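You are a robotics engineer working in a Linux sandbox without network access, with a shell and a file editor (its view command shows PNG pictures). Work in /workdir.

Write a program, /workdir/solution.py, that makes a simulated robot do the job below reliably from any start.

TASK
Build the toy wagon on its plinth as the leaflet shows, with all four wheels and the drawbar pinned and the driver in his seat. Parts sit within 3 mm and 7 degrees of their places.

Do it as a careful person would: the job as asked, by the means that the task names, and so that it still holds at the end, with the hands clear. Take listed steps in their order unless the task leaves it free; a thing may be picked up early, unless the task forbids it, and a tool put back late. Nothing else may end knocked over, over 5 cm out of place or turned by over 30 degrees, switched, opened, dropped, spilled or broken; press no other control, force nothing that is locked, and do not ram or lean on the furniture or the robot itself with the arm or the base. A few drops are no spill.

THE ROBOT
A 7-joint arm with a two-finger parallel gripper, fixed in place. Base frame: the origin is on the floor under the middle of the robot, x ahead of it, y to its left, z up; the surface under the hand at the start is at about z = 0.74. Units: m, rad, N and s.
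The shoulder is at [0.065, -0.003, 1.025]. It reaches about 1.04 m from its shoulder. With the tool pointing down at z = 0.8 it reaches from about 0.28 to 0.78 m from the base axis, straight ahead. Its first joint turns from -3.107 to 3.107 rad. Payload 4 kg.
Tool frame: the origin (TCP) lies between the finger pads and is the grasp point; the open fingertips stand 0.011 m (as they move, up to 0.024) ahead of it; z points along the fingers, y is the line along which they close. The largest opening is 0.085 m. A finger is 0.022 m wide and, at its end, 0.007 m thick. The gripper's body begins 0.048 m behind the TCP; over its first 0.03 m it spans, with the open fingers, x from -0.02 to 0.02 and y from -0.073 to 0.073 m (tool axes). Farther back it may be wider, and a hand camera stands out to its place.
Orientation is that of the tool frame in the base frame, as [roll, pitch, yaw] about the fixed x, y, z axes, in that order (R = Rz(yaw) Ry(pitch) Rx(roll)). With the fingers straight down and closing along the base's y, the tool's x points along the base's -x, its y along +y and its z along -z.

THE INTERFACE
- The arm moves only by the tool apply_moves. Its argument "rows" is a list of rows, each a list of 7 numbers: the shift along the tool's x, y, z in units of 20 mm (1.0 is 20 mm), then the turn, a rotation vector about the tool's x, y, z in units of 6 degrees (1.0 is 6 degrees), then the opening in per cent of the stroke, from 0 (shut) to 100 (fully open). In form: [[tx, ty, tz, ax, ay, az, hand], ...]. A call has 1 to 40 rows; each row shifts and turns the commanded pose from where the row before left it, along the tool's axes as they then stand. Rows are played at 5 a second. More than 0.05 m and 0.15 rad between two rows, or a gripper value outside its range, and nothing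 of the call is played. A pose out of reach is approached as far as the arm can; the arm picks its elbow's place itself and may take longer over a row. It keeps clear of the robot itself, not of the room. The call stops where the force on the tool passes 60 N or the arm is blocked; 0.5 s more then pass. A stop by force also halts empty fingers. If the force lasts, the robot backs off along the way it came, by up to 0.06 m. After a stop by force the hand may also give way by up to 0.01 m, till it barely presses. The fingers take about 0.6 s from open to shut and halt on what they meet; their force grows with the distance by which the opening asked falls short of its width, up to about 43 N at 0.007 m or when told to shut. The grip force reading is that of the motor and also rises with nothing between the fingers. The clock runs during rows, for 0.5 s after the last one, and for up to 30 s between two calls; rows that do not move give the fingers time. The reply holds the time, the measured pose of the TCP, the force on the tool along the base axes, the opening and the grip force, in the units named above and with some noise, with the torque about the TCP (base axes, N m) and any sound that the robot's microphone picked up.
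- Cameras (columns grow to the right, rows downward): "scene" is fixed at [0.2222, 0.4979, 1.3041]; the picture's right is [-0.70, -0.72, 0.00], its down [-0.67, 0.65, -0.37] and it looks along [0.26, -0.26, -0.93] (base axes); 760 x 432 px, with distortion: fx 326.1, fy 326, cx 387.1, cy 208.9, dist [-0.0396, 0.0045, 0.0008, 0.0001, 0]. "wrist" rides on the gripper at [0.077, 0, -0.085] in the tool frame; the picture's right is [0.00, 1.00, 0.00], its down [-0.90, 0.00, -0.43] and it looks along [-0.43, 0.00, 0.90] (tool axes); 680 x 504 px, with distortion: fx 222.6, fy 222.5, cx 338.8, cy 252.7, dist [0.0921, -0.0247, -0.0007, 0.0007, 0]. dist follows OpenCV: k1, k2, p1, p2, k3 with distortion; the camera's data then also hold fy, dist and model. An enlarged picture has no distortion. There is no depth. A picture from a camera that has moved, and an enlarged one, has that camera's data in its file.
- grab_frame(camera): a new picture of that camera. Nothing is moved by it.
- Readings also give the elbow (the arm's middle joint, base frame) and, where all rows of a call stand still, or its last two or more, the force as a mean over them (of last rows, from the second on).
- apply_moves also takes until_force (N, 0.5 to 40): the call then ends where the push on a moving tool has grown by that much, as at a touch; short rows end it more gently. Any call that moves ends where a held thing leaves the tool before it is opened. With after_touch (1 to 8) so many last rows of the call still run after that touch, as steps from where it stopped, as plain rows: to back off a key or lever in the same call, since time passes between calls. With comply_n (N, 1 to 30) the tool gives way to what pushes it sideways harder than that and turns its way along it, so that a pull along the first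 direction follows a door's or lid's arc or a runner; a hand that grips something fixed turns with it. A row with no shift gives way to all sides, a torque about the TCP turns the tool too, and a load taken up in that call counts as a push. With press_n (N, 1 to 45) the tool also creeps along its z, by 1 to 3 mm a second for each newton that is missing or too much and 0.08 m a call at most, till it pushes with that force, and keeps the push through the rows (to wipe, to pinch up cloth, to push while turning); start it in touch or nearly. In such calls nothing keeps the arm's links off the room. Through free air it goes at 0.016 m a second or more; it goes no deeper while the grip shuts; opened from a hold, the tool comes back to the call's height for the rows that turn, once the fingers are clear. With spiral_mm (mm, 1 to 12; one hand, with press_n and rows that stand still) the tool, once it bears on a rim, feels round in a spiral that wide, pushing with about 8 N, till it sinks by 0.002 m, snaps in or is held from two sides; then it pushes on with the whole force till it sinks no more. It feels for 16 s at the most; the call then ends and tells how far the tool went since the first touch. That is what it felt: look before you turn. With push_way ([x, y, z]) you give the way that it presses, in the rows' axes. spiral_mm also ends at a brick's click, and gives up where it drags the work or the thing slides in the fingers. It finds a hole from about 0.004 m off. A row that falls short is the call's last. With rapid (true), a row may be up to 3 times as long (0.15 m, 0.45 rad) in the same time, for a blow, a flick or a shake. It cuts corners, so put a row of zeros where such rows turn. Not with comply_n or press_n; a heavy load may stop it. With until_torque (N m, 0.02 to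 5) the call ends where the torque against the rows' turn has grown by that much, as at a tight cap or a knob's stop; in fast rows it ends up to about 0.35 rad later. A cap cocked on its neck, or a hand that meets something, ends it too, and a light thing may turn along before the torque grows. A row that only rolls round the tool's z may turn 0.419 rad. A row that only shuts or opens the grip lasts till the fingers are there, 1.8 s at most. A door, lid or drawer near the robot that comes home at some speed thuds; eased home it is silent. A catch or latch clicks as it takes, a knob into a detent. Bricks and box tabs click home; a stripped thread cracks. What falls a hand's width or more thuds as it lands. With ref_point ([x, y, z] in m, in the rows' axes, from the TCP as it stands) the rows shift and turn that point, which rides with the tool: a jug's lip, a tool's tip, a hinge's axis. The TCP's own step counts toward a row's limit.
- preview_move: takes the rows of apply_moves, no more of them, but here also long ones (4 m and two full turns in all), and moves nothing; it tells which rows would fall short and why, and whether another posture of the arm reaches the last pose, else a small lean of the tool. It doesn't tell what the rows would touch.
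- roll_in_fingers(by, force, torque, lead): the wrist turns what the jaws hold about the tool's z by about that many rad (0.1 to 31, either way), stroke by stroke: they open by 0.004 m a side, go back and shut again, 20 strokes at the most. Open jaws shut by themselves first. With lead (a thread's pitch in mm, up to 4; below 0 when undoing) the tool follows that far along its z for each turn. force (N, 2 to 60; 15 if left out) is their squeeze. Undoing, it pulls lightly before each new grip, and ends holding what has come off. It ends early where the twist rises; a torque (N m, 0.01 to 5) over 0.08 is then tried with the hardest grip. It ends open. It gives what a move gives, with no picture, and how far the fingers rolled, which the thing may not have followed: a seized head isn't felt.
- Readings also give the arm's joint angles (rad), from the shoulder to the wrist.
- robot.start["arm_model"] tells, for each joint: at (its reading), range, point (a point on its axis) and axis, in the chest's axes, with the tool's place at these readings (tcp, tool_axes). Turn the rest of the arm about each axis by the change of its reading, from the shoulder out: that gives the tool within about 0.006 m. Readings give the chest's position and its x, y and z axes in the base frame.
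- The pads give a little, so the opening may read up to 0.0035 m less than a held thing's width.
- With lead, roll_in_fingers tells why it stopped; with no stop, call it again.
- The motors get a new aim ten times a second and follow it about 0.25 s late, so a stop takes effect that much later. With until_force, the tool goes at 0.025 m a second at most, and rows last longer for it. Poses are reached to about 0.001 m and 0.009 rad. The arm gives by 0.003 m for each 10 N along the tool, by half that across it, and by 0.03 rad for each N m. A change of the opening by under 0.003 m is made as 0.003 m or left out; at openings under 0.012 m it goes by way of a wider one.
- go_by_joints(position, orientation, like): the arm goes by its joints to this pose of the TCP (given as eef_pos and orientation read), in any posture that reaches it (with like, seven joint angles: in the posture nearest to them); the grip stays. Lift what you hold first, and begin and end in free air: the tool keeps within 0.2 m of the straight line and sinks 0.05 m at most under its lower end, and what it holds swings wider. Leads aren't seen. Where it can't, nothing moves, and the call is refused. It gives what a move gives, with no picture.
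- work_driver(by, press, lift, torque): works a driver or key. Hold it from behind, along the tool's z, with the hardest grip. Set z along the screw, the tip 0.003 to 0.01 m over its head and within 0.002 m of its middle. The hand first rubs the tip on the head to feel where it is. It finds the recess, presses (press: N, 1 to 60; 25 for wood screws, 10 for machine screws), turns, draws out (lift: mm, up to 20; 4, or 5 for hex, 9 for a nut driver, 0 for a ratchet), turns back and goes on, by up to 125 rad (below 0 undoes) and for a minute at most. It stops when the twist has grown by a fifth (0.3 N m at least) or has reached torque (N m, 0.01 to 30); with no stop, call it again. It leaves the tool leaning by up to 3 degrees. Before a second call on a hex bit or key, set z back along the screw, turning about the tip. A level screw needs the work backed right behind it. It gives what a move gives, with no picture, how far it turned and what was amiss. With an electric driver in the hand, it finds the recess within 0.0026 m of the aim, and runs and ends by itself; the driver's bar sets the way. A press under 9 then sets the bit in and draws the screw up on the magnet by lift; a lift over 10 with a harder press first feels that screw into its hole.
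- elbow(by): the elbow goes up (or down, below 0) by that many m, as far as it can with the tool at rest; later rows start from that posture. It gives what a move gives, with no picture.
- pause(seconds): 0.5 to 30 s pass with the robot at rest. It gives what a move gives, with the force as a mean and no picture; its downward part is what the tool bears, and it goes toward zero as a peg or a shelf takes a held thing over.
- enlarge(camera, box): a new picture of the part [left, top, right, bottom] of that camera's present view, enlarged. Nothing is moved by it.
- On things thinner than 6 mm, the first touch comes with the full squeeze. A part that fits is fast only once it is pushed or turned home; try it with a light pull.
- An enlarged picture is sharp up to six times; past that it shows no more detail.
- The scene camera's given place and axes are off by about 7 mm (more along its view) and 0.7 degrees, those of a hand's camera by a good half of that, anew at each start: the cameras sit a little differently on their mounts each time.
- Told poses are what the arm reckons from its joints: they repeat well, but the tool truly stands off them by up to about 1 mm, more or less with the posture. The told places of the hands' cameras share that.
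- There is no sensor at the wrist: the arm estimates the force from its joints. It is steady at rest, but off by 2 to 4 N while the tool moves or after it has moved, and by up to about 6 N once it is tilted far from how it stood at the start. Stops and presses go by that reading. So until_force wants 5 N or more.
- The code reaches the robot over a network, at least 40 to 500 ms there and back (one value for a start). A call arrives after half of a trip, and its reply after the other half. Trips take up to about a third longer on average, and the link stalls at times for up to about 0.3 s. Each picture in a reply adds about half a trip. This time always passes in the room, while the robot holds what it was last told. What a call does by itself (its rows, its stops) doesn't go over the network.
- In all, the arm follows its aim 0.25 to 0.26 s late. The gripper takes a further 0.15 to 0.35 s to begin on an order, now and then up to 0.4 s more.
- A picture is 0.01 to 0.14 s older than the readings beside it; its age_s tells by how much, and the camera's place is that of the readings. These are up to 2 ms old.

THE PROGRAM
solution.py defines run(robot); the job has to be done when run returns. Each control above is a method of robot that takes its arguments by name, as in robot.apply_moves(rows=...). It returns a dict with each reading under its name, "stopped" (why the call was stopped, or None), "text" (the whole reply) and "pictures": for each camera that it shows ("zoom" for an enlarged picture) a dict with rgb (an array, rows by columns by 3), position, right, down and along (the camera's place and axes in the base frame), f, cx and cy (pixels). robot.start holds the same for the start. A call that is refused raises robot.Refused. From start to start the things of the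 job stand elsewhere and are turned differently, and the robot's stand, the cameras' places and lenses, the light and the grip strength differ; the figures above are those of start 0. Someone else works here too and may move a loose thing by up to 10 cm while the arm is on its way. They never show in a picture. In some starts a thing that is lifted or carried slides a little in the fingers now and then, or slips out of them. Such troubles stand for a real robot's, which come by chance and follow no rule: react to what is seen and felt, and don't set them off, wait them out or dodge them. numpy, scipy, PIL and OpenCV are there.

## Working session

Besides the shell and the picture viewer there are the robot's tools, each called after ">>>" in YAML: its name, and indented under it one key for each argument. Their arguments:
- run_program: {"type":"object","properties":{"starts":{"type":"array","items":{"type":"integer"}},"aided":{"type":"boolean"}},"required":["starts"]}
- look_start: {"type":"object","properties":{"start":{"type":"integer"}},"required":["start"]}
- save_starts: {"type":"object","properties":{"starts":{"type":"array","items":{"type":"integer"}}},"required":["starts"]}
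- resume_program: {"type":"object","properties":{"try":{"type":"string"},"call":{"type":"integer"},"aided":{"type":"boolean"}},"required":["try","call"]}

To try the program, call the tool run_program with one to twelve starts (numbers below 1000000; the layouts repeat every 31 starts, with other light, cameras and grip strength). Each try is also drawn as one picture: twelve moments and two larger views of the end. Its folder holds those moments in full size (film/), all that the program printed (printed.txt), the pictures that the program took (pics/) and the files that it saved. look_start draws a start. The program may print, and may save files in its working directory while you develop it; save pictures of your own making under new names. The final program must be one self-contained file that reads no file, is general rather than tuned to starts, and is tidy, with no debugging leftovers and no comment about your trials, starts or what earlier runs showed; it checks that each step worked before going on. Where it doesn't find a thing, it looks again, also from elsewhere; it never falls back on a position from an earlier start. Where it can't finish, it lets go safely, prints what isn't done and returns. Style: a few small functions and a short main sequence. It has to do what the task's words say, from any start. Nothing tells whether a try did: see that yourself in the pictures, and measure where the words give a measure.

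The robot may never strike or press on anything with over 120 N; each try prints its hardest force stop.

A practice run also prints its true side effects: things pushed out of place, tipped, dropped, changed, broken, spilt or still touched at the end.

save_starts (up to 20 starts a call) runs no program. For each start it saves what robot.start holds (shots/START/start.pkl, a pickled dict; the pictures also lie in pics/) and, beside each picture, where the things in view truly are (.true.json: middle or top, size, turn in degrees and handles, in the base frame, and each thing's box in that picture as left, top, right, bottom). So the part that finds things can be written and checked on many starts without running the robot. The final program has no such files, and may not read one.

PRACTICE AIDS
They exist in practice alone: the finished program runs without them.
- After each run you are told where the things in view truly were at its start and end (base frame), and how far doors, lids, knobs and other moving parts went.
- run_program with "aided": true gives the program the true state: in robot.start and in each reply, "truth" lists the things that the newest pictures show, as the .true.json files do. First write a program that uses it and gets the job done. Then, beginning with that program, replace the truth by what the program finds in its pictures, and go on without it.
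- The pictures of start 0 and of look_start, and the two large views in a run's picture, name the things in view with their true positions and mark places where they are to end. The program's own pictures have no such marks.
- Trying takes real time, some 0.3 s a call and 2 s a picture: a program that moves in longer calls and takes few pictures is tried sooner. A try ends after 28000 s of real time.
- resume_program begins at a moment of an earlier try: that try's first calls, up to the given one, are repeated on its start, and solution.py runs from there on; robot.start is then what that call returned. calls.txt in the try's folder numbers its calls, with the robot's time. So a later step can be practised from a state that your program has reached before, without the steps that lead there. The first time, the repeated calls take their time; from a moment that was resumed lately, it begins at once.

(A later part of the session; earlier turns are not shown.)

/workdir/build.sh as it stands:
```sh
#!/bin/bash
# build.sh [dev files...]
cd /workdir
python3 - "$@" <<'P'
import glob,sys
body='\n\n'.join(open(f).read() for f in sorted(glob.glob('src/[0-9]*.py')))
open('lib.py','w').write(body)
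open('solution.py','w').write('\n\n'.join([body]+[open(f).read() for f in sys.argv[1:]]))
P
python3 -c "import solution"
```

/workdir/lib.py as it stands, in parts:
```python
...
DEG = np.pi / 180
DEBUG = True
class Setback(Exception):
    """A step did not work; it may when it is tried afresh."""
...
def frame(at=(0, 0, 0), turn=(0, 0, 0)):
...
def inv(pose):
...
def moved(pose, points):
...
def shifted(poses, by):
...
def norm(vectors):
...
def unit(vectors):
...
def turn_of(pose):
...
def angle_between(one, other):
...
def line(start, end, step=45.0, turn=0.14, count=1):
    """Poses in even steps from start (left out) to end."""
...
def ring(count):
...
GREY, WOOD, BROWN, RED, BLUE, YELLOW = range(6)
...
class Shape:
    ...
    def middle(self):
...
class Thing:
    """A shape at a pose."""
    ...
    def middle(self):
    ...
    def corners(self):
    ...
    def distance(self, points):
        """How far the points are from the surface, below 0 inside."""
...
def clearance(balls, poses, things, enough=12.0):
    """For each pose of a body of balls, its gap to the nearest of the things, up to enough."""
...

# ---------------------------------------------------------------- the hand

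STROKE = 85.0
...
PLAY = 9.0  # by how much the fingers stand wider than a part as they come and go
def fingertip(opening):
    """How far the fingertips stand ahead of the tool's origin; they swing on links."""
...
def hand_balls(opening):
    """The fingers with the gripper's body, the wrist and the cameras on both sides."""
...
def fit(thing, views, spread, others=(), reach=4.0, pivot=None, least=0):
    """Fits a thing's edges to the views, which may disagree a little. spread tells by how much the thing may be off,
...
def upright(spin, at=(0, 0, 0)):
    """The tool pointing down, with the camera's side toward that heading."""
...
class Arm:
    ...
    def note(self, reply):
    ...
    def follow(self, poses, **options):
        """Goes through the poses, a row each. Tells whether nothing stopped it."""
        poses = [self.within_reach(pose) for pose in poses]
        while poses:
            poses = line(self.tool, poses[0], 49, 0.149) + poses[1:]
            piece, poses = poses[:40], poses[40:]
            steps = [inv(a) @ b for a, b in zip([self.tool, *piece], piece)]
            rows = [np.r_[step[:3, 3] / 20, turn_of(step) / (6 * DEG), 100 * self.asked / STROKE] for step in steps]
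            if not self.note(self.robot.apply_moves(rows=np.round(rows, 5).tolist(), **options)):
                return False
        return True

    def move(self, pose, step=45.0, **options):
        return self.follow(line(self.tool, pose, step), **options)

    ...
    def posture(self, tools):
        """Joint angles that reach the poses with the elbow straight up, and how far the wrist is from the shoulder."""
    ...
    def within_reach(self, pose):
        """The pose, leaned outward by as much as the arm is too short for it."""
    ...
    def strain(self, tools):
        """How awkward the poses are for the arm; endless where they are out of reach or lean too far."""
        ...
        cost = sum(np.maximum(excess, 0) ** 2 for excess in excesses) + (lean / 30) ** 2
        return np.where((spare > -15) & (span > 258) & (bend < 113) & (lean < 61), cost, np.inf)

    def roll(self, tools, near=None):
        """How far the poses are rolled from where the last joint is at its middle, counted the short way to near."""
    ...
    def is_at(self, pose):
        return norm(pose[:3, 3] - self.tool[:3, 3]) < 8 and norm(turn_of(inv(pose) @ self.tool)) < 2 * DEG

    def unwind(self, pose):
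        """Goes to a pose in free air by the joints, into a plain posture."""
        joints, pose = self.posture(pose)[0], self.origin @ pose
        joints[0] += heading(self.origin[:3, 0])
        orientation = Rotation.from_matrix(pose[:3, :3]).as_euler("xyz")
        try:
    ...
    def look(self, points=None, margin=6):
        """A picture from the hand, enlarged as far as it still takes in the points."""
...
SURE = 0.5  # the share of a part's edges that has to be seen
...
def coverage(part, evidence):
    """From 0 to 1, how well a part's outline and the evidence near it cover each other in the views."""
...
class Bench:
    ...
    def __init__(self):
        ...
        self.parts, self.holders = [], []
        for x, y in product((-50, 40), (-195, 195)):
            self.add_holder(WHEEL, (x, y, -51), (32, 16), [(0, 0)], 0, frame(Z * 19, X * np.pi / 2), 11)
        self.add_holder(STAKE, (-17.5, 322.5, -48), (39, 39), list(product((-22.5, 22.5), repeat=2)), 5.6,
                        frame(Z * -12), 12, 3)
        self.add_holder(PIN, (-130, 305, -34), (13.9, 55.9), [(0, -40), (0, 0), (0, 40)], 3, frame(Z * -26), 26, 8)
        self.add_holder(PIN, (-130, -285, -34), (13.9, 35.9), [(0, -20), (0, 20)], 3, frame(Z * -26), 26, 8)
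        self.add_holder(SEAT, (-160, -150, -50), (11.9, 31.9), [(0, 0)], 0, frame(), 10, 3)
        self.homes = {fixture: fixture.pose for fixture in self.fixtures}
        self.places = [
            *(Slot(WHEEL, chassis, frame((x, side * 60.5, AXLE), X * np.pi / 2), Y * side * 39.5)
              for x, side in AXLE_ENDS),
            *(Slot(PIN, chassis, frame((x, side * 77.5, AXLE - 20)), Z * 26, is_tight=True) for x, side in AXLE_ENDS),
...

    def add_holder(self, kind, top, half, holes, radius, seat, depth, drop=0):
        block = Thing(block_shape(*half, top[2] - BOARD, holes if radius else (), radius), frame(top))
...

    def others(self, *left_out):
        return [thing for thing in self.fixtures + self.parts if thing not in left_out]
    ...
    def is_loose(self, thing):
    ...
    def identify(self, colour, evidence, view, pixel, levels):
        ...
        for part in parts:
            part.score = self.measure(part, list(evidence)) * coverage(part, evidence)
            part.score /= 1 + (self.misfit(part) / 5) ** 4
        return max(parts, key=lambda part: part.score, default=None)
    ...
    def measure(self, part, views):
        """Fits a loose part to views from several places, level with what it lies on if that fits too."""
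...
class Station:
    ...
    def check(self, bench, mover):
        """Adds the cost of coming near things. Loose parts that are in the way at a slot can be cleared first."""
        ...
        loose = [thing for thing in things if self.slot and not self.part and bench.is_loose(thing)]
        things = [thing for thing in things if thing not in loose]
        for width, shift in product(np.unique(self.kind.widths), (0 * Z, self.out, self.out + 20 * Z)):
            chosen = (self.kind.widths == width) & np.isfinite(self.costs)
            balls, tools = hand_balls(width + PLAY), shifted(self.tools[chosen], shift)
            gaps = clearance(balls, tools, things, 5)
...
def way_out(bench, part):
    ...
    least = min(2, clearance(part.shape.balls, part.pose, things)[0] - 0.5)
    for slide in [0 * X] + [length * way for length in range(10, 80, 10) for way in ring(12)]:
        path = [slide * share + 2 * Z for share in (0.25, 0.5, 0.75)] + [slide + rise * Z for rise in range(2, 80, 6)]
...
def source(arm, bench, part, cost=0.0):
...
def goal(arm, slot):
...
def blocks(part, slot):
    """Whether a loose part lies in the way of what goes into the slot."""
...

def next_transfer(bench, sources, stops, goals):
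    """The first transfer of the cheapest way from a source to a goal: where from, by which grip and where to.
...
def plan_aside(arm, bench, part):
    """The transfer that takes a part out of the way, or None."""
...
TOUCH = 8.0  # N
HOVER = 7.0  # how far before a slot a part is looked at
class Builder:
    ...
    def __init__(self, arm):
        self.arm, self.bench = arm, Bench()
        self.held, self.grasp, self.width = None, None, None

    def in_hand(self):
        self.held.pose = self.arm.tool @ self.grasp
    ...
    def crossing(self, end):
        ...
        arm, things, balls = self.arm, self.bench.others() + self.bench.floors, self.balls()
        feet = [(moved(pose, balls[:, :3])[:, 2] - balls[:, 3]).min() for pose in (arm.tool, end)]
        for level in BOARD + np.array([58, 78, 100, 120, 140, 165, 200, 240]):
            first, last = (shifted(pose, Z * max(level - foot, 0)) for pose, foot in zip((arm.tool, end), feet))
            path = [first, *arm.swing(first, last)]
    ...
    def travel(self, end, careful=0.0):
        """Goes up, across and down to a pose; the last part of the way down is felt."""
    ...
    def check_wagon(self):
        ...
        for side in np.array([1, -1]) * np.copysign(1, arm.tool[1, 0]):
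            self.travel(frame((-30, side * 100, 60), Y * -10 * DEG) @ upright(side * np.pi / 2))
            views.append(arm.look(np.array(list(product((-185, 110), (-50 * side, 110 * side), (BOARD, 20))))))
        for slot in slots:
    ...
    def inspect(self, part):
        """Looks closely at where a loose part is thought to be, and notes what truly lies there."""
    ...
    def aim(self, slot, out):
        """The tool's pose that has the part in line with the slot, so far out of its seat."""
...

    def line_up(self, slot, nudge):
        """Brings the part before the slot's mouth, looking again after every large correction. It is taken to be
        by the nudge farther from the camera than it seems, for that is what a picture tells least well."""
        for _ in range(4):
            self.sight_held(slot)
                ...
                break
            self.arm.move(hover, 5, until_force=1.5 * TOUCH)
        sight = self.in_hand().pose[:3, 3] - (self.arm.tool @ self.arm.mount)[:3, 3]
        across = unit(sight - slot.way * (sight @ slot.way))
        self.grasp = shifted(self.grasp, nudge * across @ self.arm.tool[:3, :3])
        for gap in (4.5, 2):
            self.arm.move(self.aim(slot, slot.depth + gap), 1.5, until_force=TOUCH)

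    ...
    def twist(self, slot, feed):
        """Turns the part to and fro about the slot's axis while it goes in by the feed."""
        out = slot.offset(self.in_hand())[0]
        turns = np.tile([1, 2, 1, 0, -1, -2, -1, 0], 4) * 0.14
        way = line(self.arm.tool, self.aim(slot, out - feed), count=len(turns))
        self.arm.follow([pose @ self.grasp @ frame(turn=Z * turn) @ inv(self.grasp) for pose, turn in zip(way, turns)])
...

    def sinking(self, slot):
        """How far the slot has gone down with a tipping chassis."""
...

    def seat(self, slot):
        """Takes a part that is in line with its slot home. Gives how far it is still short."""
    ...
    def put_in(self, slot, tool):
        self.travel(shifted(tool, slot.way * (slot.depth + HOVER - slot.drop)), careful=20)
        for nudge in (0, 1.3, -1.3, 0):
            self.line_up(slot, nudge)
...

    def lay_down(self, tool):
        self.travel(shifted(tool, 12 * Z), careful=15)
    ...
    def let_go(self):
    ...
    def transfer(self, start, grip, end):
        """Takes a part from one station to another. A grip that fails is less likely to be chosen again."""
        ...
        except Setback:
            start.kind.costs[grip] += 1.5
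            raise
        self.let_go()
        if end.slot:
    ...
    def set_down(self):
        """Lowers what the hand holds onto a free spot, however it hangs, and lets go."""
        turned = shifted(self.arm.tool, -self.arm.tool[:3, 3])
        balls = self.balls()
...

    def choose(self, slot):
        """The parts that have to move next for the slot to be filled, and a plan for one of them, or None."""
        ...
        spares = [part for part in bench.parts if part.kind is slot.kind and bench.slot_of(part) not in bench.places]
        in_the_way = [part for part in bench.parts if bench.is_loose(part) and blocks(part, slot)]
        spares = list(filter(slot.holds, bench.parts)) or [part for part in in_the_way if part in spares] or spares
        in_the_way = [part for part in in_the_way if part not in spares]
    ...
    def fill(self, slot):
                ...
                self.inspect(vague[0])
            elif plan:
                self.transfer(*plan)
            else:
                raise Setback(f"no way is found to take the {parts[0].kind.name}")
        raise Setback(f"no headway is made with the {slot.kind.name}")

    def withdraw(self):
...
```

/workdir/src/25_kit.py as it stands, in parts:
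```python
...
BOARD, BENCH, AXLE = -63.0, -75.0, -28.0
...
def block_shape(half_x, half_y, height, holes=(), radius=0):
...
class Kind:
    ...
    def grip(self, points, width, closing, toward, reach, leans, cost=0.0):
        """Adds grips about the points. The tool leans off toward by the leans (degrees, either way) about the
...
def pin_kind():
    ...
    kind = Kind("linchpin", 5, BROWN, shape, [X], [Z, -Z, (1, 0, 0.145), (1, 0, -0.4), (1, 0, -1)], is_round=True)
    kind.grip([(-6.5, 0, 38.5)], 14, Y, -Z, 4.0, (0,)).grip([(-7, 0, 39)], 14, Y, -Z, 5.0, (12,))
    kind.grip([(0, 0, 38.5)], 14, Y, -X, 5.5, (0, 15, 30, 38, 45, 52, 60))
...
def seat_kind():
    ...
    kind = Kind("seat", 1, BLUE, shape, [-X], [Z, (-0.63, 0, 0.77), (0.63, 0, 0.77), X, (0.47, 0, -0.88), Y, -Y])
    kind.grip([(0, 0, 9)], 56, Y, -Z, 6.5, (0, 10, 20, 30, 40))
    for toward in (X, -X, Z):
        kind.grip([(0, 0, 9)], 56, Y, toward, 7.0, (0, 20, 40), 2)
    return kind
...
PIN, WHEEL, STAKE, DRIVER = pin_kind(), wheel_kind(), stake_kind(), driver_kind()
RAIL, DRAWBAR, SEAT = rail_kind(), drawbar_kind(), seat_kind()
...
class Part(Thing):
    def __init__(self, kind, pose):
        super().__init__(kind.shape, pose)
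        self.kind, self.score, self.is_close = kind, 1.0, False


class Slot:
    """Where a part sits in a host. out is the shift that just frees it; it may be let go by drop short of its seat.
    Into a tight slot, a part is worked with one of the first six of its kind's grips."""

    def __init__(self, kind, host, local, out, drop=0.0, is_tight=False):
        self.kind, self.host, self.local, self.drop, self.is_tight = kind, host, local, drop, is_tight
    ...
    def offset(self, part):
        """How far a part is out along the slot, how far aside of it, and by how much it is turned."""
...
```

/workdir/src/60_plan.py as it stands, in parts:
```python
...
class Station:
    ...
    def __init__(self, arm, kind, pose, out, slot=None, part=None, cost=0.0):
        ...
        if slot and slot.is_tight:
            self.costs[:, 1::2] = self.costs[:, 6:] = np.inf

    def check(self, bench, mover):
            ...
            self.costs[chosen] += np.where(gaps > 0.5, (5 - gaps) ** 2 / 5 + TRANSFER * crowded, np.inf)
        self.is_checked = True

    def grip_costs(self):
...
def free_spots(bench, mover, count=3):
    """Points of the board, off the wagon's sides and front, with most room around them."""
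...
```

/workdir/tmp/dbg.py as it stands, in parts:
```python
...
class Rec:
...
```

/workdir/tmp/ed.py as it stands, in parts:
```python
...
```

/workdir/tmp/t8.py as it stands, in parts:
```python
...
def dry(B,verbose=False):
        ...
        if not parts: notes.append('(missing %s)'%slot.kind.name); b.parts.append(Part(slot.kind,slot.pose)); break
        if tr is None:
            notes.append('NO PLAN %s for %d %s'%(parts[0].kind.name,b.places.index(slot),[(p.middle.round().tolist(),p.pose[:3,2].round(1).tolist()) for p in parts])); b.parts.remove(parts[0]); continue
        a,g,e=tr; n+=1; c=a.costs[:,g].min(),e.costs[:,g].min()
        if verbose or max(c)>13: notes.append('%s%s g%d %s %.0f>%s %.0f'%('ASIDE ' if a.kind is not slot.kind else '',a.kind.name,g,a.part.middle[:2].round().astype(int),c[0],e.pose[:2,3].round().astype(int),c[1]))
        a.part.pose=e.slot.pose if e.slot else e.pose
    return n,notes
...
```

View /workdir/tmp/a.png

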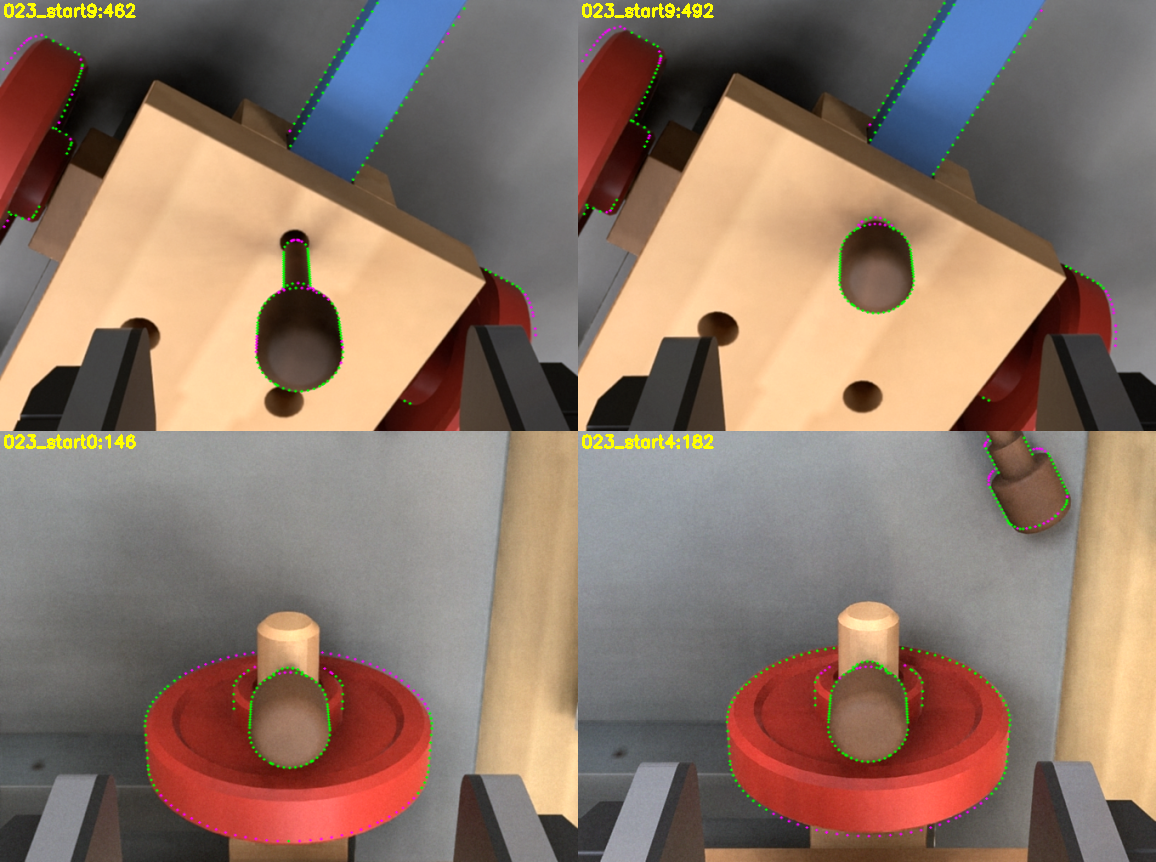

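```bash
cd /workdir && python3 - <<'P'
import sys; sys.path.insert(0,'tmp')
from ed import *
# arm
cut('40_','        poses = [self.within_reach(pose) for pose in poses]','    def move(','''        poses = [self.within_reach(pose) for pose in poses]
        while poses:
            poses = [pose for leg in zip([self.tool, *poses], poses) for pose in line(*leg, 49, 0.149)]
            piece, poses = poses[:40], poses[40:]
            steps = [inv(a) @ b for a, b in zip([self.tool, *piece], piece)]
            rows = [np.r_[step[:3, 3] / 20, turn_of(step) / (6 * DEG), 100 * self.asked / STROKE] for step in steps]
            is_free = self.note(self.robot.apply_moves(rows=np.round(rows, 5).tolist(), **options))
            if not is_free or norm((piece[-1] - self.tool)[:3, 3]) > 30:
                return False
        return True

''')
sub('40_',"        return norm(pose[:3, 3] - self.tool[:3, 3]) < 8 and norm(turn_of(inv(pose) @ self.tool)) < 2 * DEG",
"        return norm((pose - self.tool)[:3, 3]) < 8 and angle_between(self.within_reach(pose), self.tool) < 2 * DEG")
sub('40_',"        joints, pose = self.posture(pose)[0], self.origin @ pose\n","        pose = self.within_reach(pose)\n        joints, pose = self.posture(pose)[0], self.origin @ pose\n")
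# kit
sub('25_',"kind.grip([(-6.5, 0, 38.5)], 14, Y, -Z, 4.0, (0,)).grip([(-7, 0, 39)], 14, Y, -Z, 5.0, (12,))","kind.grip([(-6.5, 0, 38.5)], 14, Y, -Z, 4.0, (0,), 0.5).grip([(-6.5, 0, 39)], 14, Y, -Z, 6.0, (12,), 3)")
sub('25_',"Into a tight slot, a part is worked with one of the first six of its kind's grips.","Into a tight slot, a part has to be twisted.")
sub('25_',"    kind.grip([(0, 0, 9)], 56, Y, -Z, 6.5, (0, 10, 20, 30, 40))\n","    kind.grip([(0, 0, 9)], 56, Y, -Z, 6.5, (0, 10, 20, 30, 40))\n    kind.grip([(0, y, 9) for y in (-16, 0, 16)], 30, X, -Z, 4.0, (0, 15, 30), 2)\n")
# bench
cut('50_','        for x, y in product((-50, 40), (-195, 195)):','        self.homes =','''        for x, y in product((-50, 40), (-195, 195)):
            self.holders += [Slot(WHEEL, self.add_block((x, y, -51), 31.8, 15.9), frame(Z * 19, X * np.pi / 2), Z * 11)]
        for kind, top, half, holes, radius, depth, drop in (
                (STAKE, (-17.5, 322.5, -48), (39, 39), list(product((-22.5, 22.5), repeat=2)), 5.6, 12, 3),
                (PIN, (-130, 305, -34), (13.9, 55.9), [(0, -40), (0, 0), (0, 40)], 3, 26, 8),
                (PIN, (-130, -285, -34), (13.9, 35.9), [(0, -20), (0, 20)], 3, 26, 8)):
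            block = self.add_block(top, *half, holes, radius)
            self.holders += [Slot(kind, block, frame((*hole, -depth)), Z * depth, drop) for hole in holes]
        block = self.add_block((-160, -150, -50), 11.9, 31.9, [(0, -18), (0, 18)], 4.5)
        self.holders += [Slot(SEAT, block, frame(), Z * 10, 3)]
''')
cut('50_','    def add_holder(','    def others(','''    def add_block(self, top, half_x, half_y, holes=(), radius=0):
        self.fixtures.append(Thing(block_shape(half_x, half_y, top[2] - BOARD, holes, radius), frame(top)))
        return self.fixtures[-1]

''')
sub('50_',"            part.score = self.measure(part, list(evidence)) * coverage(part, evidence)\n","            gloss = 0.3 * (colour == YELLOW)  # the share of a part that may mirror the jig\n            part.score = self.measure(part, list(evidence)) * min(coverage(part, evidence) / (1 - gloss), 1)\n")
# plan
sub('60_',"            self.costs[:, 1::2] = self.costs[:, 6:] = np.inf\n","            self.costs[:, 1::2] = self.costs[:, kind.grips[:, 2, 2] > -0.97] = np.inf\n")
sub('60_',"        self.is_checked = True\n","        if self.slot and self.slot.is_tight:\n            self.costs = np.mean([np.roll(self.costs, twist, axis=0) for twist in (-1, 0, 1)], axis=0)\n        self.is_checked = True\n")
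open('src/60_plan.py','a').write('''

def plan_release(arm, bench, part, hand):
    """The tool's pose that has a held part, however it hangs, as low on a free spot as it gets."""
    options = []
    for spot, spin, lean in product(free_spots(bench, None), range(0, 360, 30), range(-45, 46, 15)):
        tool = upright(spin * DEG) @ frame(turn=Y * lean * DEG)
        laid = Thing(part.shape, tool @ inv(arm.tool) @ part.pose)
        foot = min(laid.corners[:, 2].min(), lowest(hand, tool) - 1)
        tool = shifted(tool, spot - np.r_[laid.middle[:2], foot])
        cost = arm.strain(shifted(tool, 60 * Z)) + (laid.middle[2] - foot) / 2 - clearance(hand, tool, bench.others())
        options.append((cost[0], tool))
    return min(options, key=lambda option: option[0])[1]


def shoves(arm, bench, part, floor):
    """The level shifts that bring a loose part toward more room or nearer to the robot, the best first."""
    things = bench.others(part) + [bench.floors[1]] * (floor is bench.floors[2])
    lengths, options = np.arange(0, 95, 5), []
    for angle in np.radians(range(0, 360, 15)):
        shifts = np.outer(lengths, (np.cos(angle), np.sin(angle), 0))
        gaps = clearance(part.shape.balls, [shifted(part.pose, shift) for shift in shifts], things, 30)
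        spots_under = (part.centre + shifts) * (1, 1, 0) + floor.middle[2] * Z
        margins = -floor.distance(spots_under)
        merits = gaps + margins - np.maximum(norm((spots_under - arm.shoulder)[:, :2]) - 620, 0) / 3 - lengths / 10
        merits[~np.minimum.accumulate((gaps > min(gaps[0] - 1, 3)) & (margins > min(margins[0] - 1, 25)))] = -np.inf
        if merits.max() > merits[0] + 1:
            options.append((merits.max(), shifts[merits.argmax()]))
    return [shift for _, shift in sorted(options, key=lambda option: -option[0])]


def plan_shove(arm, bench, part):
    """Where the shut fingers start to push a loose part that can't be gripped, and how far it goes; or None."""
    floor = min(bench.floors, key=lambda floor: abs(floor.pose[2, 3] - part.corners[:, 2].min()))
    balls, things = hand_balls(0), bench.others(part) + bench.floors[1:]
    leans = [0 * Z] + [way * angle * DEG for angle in (20, 35, 50) for way in ring(12)]
    turns = np.array([frame(turn=lean) @ upright(spin * DEG) @ frame(Z * -fingertip(0))
                      for lean, spin in product(leans, range(0, 360, 45))])
    tools = shifted(turns, part.centre * (1, 1, 0) + np.outer(floor.pose[2, 3] + 2.5 - lowest(balls, turns), Z))
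    for shift in shoves(arm, bench, part, floor):
        way = unit(shift)
        costs = arm.strain(shifted(tools, 60 * Z - 30 * way)) + 4 * np.abs(way @ tools[:, :3, :2]).min(axis=1)
        for tool in tools[np.argsort(costs)[:np.sum(costs < 12)]]:
            backs = np.array([shifted(tool, -way * back) for back in range(100, 0, -2)])
            start = backs[np.argmax(clearance(balls, backs, [part], 4) < 4) - 1]
            path = [shifted(start, (shift + 5 * way) * share) for share in np.linspace(0, 1, 8)]
            rises = [shifted(pose, rise * Z) for pose in (start, path[-1]) for rise in (15, 30, 50)]
            if clearance(balls, path + rises, things, 2).min() > 1 and clearance(balls, rises[:3], [part], 3).min() > 2:
                return start, shift
    return None
''')
sub('20_','''# ---------------------------------------------------------------- the hand''','''def lowest(balls, poses):
    """For each pose of a body of balls, the height of its lowest point."""
    return (poses[..., 2, :3] @ balls[:, :3].T - balls[:, 3]).min(axis=-1) + poses[..., 2, 3]


# ---------------------------------------------------------------- the hand''')
sub('25_',"        self.kind, self.score, self.is_close = kind, 1.0, False\n",'''        self.kind, self.score, self.is_close = kind, 1.0, False

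    @property
    def centre(self):
        """About where its centre of mass is."""
        poses, halves, _ = zip(*self.shape.solids)
        return moved(self.pose, np.average(np.array(poses)[:, :3, 3], axis=0, weights=np.prod(halves, axis=1)))
''')
# work
sub('70_',"        feet = [(moved(pose, balls[:, :3])[:, 2] - balls[:, 3]).min() for pose in (arm.tool, end)]\n","")
sub('70_',"max(level - foot, 0)) for pose, foot in zip((arm.tool, end), feet))","max(level - lowest(balls, pose), 0)) for pose in (arm.tool, end))")
sub('70_',"        self.held, self.grasp, self.width = None, None, None\n","        self.held, self.grasp, self.width = None, None, None\n        self.misses = [1000 * Z]  # where grips have failed\n")
cut('70_','    def line_up(','        for _ in range(4):','''    def line_up(self, slot):
        """Brings the part before the slot's mouth, looking again after every large correction."""
''')
sub('70_',"""            self.arm.move(hover, 5, until_force=1.5 * TOUCH)
        sight =""",'''            self.arm.move(hover, 5, until_force=1.5 * TOUCH)

    def approach(self, slot, nudge):
        """Closes in on the mouth. The part is taken to be by the nudge farther from the camera than it seems,
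        for that is what a picture tells least well."""
        sight =''')
cut('70_','    def sinking(','    def seat(','''    def giving(self, slot):
        """Notes how far a pin has slid up in the fingers. Gives how far the slot has sunk with a tipping chassis."""
        chassis, pin = self.bench.chassis, self.in_hand()
        views = [self.arm.look(np.vstack([chassis.corners, pin.corners]))]
        pose, score = fit(chassis, views, (1, 1.5, 1.5, 4, 2, 0.5), [*self.bench.parts, pin], 6)
        if score < SURE:
            raise Setback("the chassis does not show well")
        slid, score = fit(pin, views, (0.3, 0.3, 4, 1, 1, 1), self.bench.others(), 3)
        if DEBUG: print('   slid', (slid - pin.pose)[:3, 3].round(1), round(score, 2))
        if score > SURE:
            self.grasp = self.grasp @ frame(Z * (slid - pin.pose)[2, 3])
        return (slot.pose - pose @ slot.local)[2, 3]

    def work_in(self, slot):
        """Twists a tight pin in, no faster than it slides: a straight push would tip the chassis.
        Gives how far it is still short."""
        if slot.offset(self.in_hand())[0] > slot.depth:
            self.arm.move(self.aim(slot, slot.depth - 2.5), 0.5, until_force=TOUCH)
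        shorts = []
        while True:
            sunk = self.giving(slot)
            shorts.append(slot.offset(self.in_hand())[0] + sunk)
            if DEBUG: print('   twisted', np.round(np.array(slot.offset(self.in_hand())) / (1, 1, DEG), 1), 'sunk', round(sunk, 1), self.arm.force.round(1), truth_of('linch', self.held.middle))
            gains = -np.diff([shorts[0] + 1.5, *shorts])
            is_home = shorts[-1] < -1 or (shorts[-1] < 1.2 and gains[-1] < 0.6 and len(shorts) > 1)
            is_on_rim = shorts[-1] > slot.depth - 1.2 and (sunk > 0.8 or len(shorts) > 1)
            is_stuck = gains[-3:].sum() < 0.8 and len(shorts) > 3
            if is_home or is_on_rim or is_stuck or self.arm.force[2] > 3 * TOUCH:
                return shorts[-1]
            self.twist(slot, np.clip(gains[-1] + 1.0 - 1.2 * sunk, -1, min(5, shorts[-1] + 1.2)))

''')
cut('70_','        for nudge in (0, 1.3','    def lay_down(','''        for nudge in (0, -1.7, 1.7, 0, -3.4, 3.4):
            self.line_up(slot)
            grasp = self.grasp
            self.approach(slot, nudge)
            if self.seat(slot) < (slot.depth - 5 if slot.is_tight else 1.5):
                return
            if slot.is_tight:
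                self.twist(slot, -5)
            self.grasp = grasp
            self.arm.move(self.aim(slot, slot.depth + HOVER), 5, until_force=25)
        raise Setback(f"the {slot.kind.name} does not go in")

''')
sub('70_',"            start.kind.costs[grip] += 1.5\n","            start.kind.costs[grip] += 1.5\n            self.misses.append(start.part.middle)\n")
cut('70_','        turned = shifted(self.arm.tool, -self','    def choose(','''        tool = plan_release(self.arm, self.bench, self.in_hand(), hand_balls(self.width + PLAY))
        self.travel(shifted(tool, 35 * Z))
        self.arm.move(shifted(tool, -3 * Z), 2, until_force=0.8 * TOUCH)
        self.let_go()

    def shove(self, part):
        """Pushes a loose part toward where it can be gripped. Tells whether there was a way to."""
        arm, plan = self.arm, self.bench.is_loose(part) and plan_shove(self.arm, self.bench, part)
        if plan:
            start, shift = plan
            if DEBUG: print('Shove', part.kind.name, part.middle.round(), shift.round(), start[:3, 2].round(2))
            arm.asked = 0
            self.travel(start, careful=35)
            arm.move(shifted(start, shift + 5 * unit(shift)), 3, until_force=TOUCH)
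            arm.move(shifted(arm.tool, 12 * Z - 3 * unit(shift)), 5)
            part.pose, part.is_close = shifted(part.pose, (arm.tool - start)[:3, 3] * (1, 1, 0)), False
            self.inspect(part)
        return bool(plan)

''')
cut('70_','            elif plan:\n                self.transfer(*plan)','        raise Setback(f"no headway','''            elif plan:
                if np.sum(norm(plan[0].part.middle - self.misses) < 8) < 2 or not self.shove(plan[0].part):
                    self.transfer(*plan)
            elif not any(self.shove(part) for part in parts):
                raise Setback(f"no way is found to take the {parts[0].kind.name}")
''')
sub('70_',"frame((-30, side * 100, 60), Y * -10 * DEG) @ upright(side * np.pi / 2))","frame((-30, side * 50, 100), np.radians((-20 * side, -10, 0))) @ upright(side * np.pi / 2))")
sub('70_',"(-50 * side, 110 * side), (BOARD, 20))","(-50 * side, 110 * side), (BOARD, 50))")
s=open('tmp/t8.py').read()
s=s.replace("        if tr is None:\n","""        if tr is None:
            t=time.time(); sh=next(((p,x) for p in parts if b.is_loose(p) and (x:=plan_shove(B.arm,b,p))),None)
            if sh:
                p,(st,sf)=sh; notes.append('SHOVE %s %s by %s z %s %.0fs'%(p.kind.name,p.middle[:2].round(),sf[:2].round(),st[:3,2].round(1),time.time()-t)); p.pose=shifted(p.pose,sf); continue
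""")
open('tmp/t8.py','w').write(s)
P
./build.sh src/dev_log.py; export OMP_NUM_THREADS=1 OPENBLAS_NUM_THREADS=1; (python3 tmp/t8.py 2 12 16 17 3 > tmp/o1.txt & python3 tmp/t8.py 19 24 27 30 > tmp/o2.txt; wait); cat tmp/o1.txt tmp/o2.txt | sed -E 's/\(missing [a-z ]*\);? ?//g'
```

```text
2 22 6s SHOVE linchpin [-63. 279.] by [-13. -22.] z [ 0.5 -0.5 -0.6] 0s; 
12 24 6s SHOVE linchpin [-19. 387.] by [-63.  17.] z [ 0.3 -0.1 -0.9] 0s; 
16 16 5s SHOVE linchpin [ 60. 227.] by [-82.  22.] z [ 0.5  0.5 -0.6] 0s; SHOVE linchpin [-192. -163.] by [-16. -58.] z [ 0.5  0.5 -0.6] 0s; NO PLAN linchpin for 5 [([-22.0, 249.0, -56.0], [-1.0, -0.2, 0.0]), ([-208.0, -221.0, -56.0], [0.8, 0.7, 0.0])]; NO PLAN linchpin for 5 [([-208.0, -221.0, -56.0], [0.8, 0.7, 0.0])]; SHOVE side rail [  45. -410.] by [-64.  64.] z [ 0.4 -0.4 -0.8] 0s
17 23 6s SHOVE linchpin [ 92. 381.] by [-22. -82.] z [ 0.2  0.2 -0.9] 0s; 
3 24 6s 
19 24 6s SHOVE linchpin [-182. -163.] by [-18.  68.] z [ 0.2  0.7 -0.6] 0s; 
24 26 17s SHOVE side rail [-120.   14.] by [ -8. -29.] z [ 0.2 -0.2 -0.9] 10s; side rail g51 [-127  -15] 33>[ 37 -28] 1; 
27 25 7s SHOVE linchpin [ -95. -271.] by [19.  5.] z [ 0.2 -0.7 -0.6] 0s; side rail g21 [ -41 -360] 18>[ 37 -28] 1; 
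30 24 6s SHOVE side rail [ -60. -234.] by [-14.   4.] z [-0.  0. -1.] 0s; 
```

```bash
cd /workdir && cat > tmp/t25.py <<'P'
from t8 import *
B=world(16); a=B.arm; b=B.bench
b.parts=[Part(WHEEL,s.pose) for s in b.places[:4]]
for s in b.places[4:6]:
    g=goal(a,s)
    for k in (0,2,4):
        t=g.tools[:,k]; i=np.argmax(t[:,1,0]*np.sign(s.pose[1,3])); I=[i-1,i,(i+1)%24]
        print(k,t[i,:3,2],[round(sum(a.links[:2])-a.posture(shifted(t[i],h*Z))[1]) for h in (0,33,75)],g.costs[I,k].round(0),clearance(hand_balls(23),t[I],b.others()),clearance(hand_balls(14),t[I],b.others()))
    g.check(b,None); print(g.costs.min(0)[:8])
P
python3 tmp/t25.py
```

```text
0 [ 0.  0. -1.] [25, 19, 10] [3. 3. 3.] [1.87 6.5  1.87] [3.03 5.32 3.03]
2 [-0.   -0.21 -0.98] [26, 21, 11] [22.  3.  1.] [1.39 6.01 1.39] [2.5  5.95 2.5 ]
4 [ 0.    0.21 -0.98] [20, 14, 5] [ 1.  6. 30.] [1.78 5.4  1.78] [2.12 4.54 2.12]
[ 4.3    inf 10.31   inf 13.53   inf   inf   inf]
0 [ 0.  0. -1.] [-2, -8, -17] [inf inf inf] [1.87 6.5  1.87] [3.03 5.32 3.03]
2 [ 0.    0.21 -0.98] [-23, -28, -37] [inf inf inf] [1.39 6.01 1.39] [2.5  5.95 2.5 ]
4 [-0.   -0.21 -0.98] [15, 9, 0] [inf  8.  2.] [1.78 5.4  1.78] [2.12 4.54 2.12]
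[inf inf inf inf inf inf inf inf]
```

```bash
cd /workdir && python3 - <<'P'
import sys; sys.path.insert(0,'tmp')
from ed import *
sub('25_',"grip([(-6.5, 0, 39)], 14, Y, -Z, 6.0, (12,), 3)","grip([(-7.8, 0, 39)], 14, Y, -Z, 6.0, (10,), 3)")
sub('60_',"        things = [thing for thing in things if thing not in loose]\n","        things, is_tight = [thing for thing in things if thing not in loose], self.slot and self.slot.is_tight\n")
sub('60_',"hand_balls(width + PLAY), shifted(self.tools[chosen], shift)","hand_balls(width + PLAY * (not is_tight)), shifted(self.tools[chosen], shift)")
sub('60_',"        if self.slot and self.slot.is_tight:\n            self.costs = np.mean","        if is_tight:\n            self.costs = np.mean")
sub('60_',"range(10, 80, 10) for way","range(10, 110, 10) for way")
sub('60_','''def next_transfer(''','''def is_hemmed_in(arm, bench, part, slot):
    """Whether a loose part would be hard to grip beside what goes into the slot, and can still be got away."""
    seated = Part(slot.kind, slot.pose)
    if clearance(part.shape.balls, part.pose, [seated], 45)[0] >= 45:
        return False
    bench.parts.append(seated)
    station = source(arm, bench, part)
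    station.check(bench, part)
    bench.parts.remove(seated)
    return station.costs.min() > 10 and bool(plan_aside(arm, bench, part) or plan_shove(arm, bench, part))


def next_transfer(''')
sub('70_',"        in_the_way = [part for part in bench.parts if bench.is_loose(part) and blocks(part, slot)]\n","        in_the_way = [part for part in filter(bench.is_loose, bench.others())\n                      if blocks(part, slot) or is_hemmed_in(arm, bench, part, slot)]\n")
sub('70_',"        turns = np.tile([1, 2, 1, 0, -1, -2, -1, 0], 4) * 0.14\n","        rows = 8 if self.grasp[2, 2] < -np.cos(6 * DEG) else 14  # a leaning hand swings the whole arm\n        turns = np.tile(np.interp(np.arange(1, rows + 1) / rows, (0, 0.25, 0.75, 1), (0, 0.28, -0.28, 0)), 4)\n")
P
./build.sh src/dev_log.py; python3 tmp/t25.py | tail -4; export OMP_NUM_THREADS=1 OPENBLAS_NUM_THREADS=1; (python3 tmp/t8.py $(seq 0 15) > tmp/o1.txt & python3 tmp/t8.py $(seq 16 30) > tmp/o2.txt; wait); cat tmp/o1.txt tmp/o2.txt | sed -E 's/\(missing [a-z ]*\);? ?//g' | awk 'NF>3'
```

```text
0 [ 0.  0. -1.] [-2, -8, -17] [inf inf inf] [1.87 6.5  1.87] [3.03 5.32 3.03]
2 [ 0.    0.17 -0.98] [-20, -25, -34] [inf inf inf] [2.63 7.29 2.63] [3.75 7.25 3.75]
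4 [-0.   -0.17 -0.98] [12, 6, -3] [inf 12.  3.] [3.21 6.91 3.21] [3.71 5.27 3.71]
[inf inf inf inf inf inf inf inf]
0 24 7s linchpin g15 [ 56 386] 21>[-130  345] 4; 
2 22 7s SHOVE linchpin [-63. 279.] by [-13. -22.] z [ 0.5 -0.5 -0.6] 1s; 
7 20 5s linchpin g20 [  13 -389] 17>[-142  200] 0; 
12 24 6s SHOVE linchpin [-19. 387.] by [-63.  17.] z [ 0.3 -0.1 -0.9] 0s; 
16 16 7s SHOVE linchpin [ 60. 227.] by [-82.  22.] z [ 0.5  0.5 -0.6] 0s; SHOVE linchpin [-192. -163.] by [-16. -58.] z [ 0.5  0.5 -0.6] 0s; NO PLAN linchpin for 5 [([-22.0, 249.0, -56.0], [-1.0, -0.2, 0.0]), ([-208.0, -221.0, -56.0], [0.8, 0.7, 0.0])]; NO PLAN linchpin for 5 [([-208.0, -221.0, -56.0], [0.8, 0.7, 0.0])]; SHOVE side rail [  45. -410.] by [-64.  64.] z [ 0.4 -0.4 -0.8] 0s
17 23 6s SHOVE linchpin [ 92. 381.] by [-22. -82.] z [ 0.2  0.2 -0.9] 0s; 
19 24 7s SHOVE linchpin [-182. -163.] by [-18.  68.] z [ 0.2  0.7 -0.6] 0s; 
27 25 7s SHOVE linchpin [ -95. -271.] by [19.  5.] z [ 0.2 -0.7 -0.6] 0s; side rail g21 [ -41 -360] 18>[ 37 -28] 1; 
30 24 6s SHOVE side rail [ -60. -234.] by [-14.   4.] z [-0.  0. -1.] 0s; 
```

```bash
cd /workdir && cp -r src tmp/src_leaned && python3 - <<'P'
import sys; sys.path.insert(0,'tmp')
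from ed import *
sub('25_',".grip([(-7.8, 0, 39)], 14, Y, -Z, 6.0, (10,), 3)","")
cut('70_',"        rows = 8 if self.grasp","        way = line(","        turns = np.tile([1, 2, 1, 0, -1, -2, -1, 0], 4) * 0.14\n")
sub('40_',"(spare > -15)","(spare > -30)")
sub('60_',"self.costs[:, 1::2] = self.costs[:, kind.grips[:, 2, 2] > -0.97] = np.inf","self.costs[:, 1::2] = self.costs[:, kind.grips[:, 2, 2] > -0.99] = np.inf")
P
./build.sh src/dev_log.py; export OMP_NUM_THREADS=1 OPENBLAS_NUM_THREADS=1; (python3 tmp/t8.py 0 3 12 15 10 > tmp/o1.txt & python3 tmp/t8.py 16 17 27 30 8 > tmp/o2.txt; wait); cat tmp/o1.txt tmp/o2.txt | sed -E 's/\(missing [a-z ]*\);? ?//g' | awk 'NF>3'
```

```text
0 24 6s linchpin g11 [ 56 386] 21>[-130  345] 4; 
12 24 6s linchpin g30 [-19 387] 52>[-192  220] 0; 
16 21 6s linchpin g0 [-130  265] 4>[ 62 -78] 44; SHOVE linchpin [ 60. 227.] by [-82.  22.] z [ 0.5  0.5 -0.6] 0s; SHOVE side rail [  45. -410.] by [-64.  64.] z [ 0.4 -0.4 -0.8] 0s
17 23 6s SHOVE linchpin [ 92. 381.] by [-22. -82.] z [ 0.2  0.2 -0.9] 0s; 
27 25 7s SHOVE linchpin [ -95. -271.] by [19.  5.] z [ 0.2 -0.7 -0.6] 0s; side rail g21 [ -41 -360] 18>[ 37 -28] 1; 
30 24 6s SHOVE side rail [ -60. -234.] by [-14.   4.] z [-0.  0. -1.] 0s; 
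```

```bash
cd /workdir && python3 - <<'P'
import sys; sys.path.insert(0,'tmp')
from ed import *
sub('70_','''                if np.sum(norm(plan[0].part.middle - self.misses) < 8) < 2 or not self.shove(plan[0].part):
                    self.transfer(*plan)
''','''                start, grip, _ = plan
                risk = start.costs[:, grip].min() + 8 * np.sum(norm(start.part.middle - self.misses) < 8)
                if risk < 16 or not self.shove(start.part):
                    self.transfer(*plan)
''')
P
./build.sh src/dev_log.py
(for i in $(seq 1 100); do free -m | awk 'NR==2{print $3}'; sleep 30; done > tmp/mem.txt 2>&1 &)
```

```text
(no output)
```

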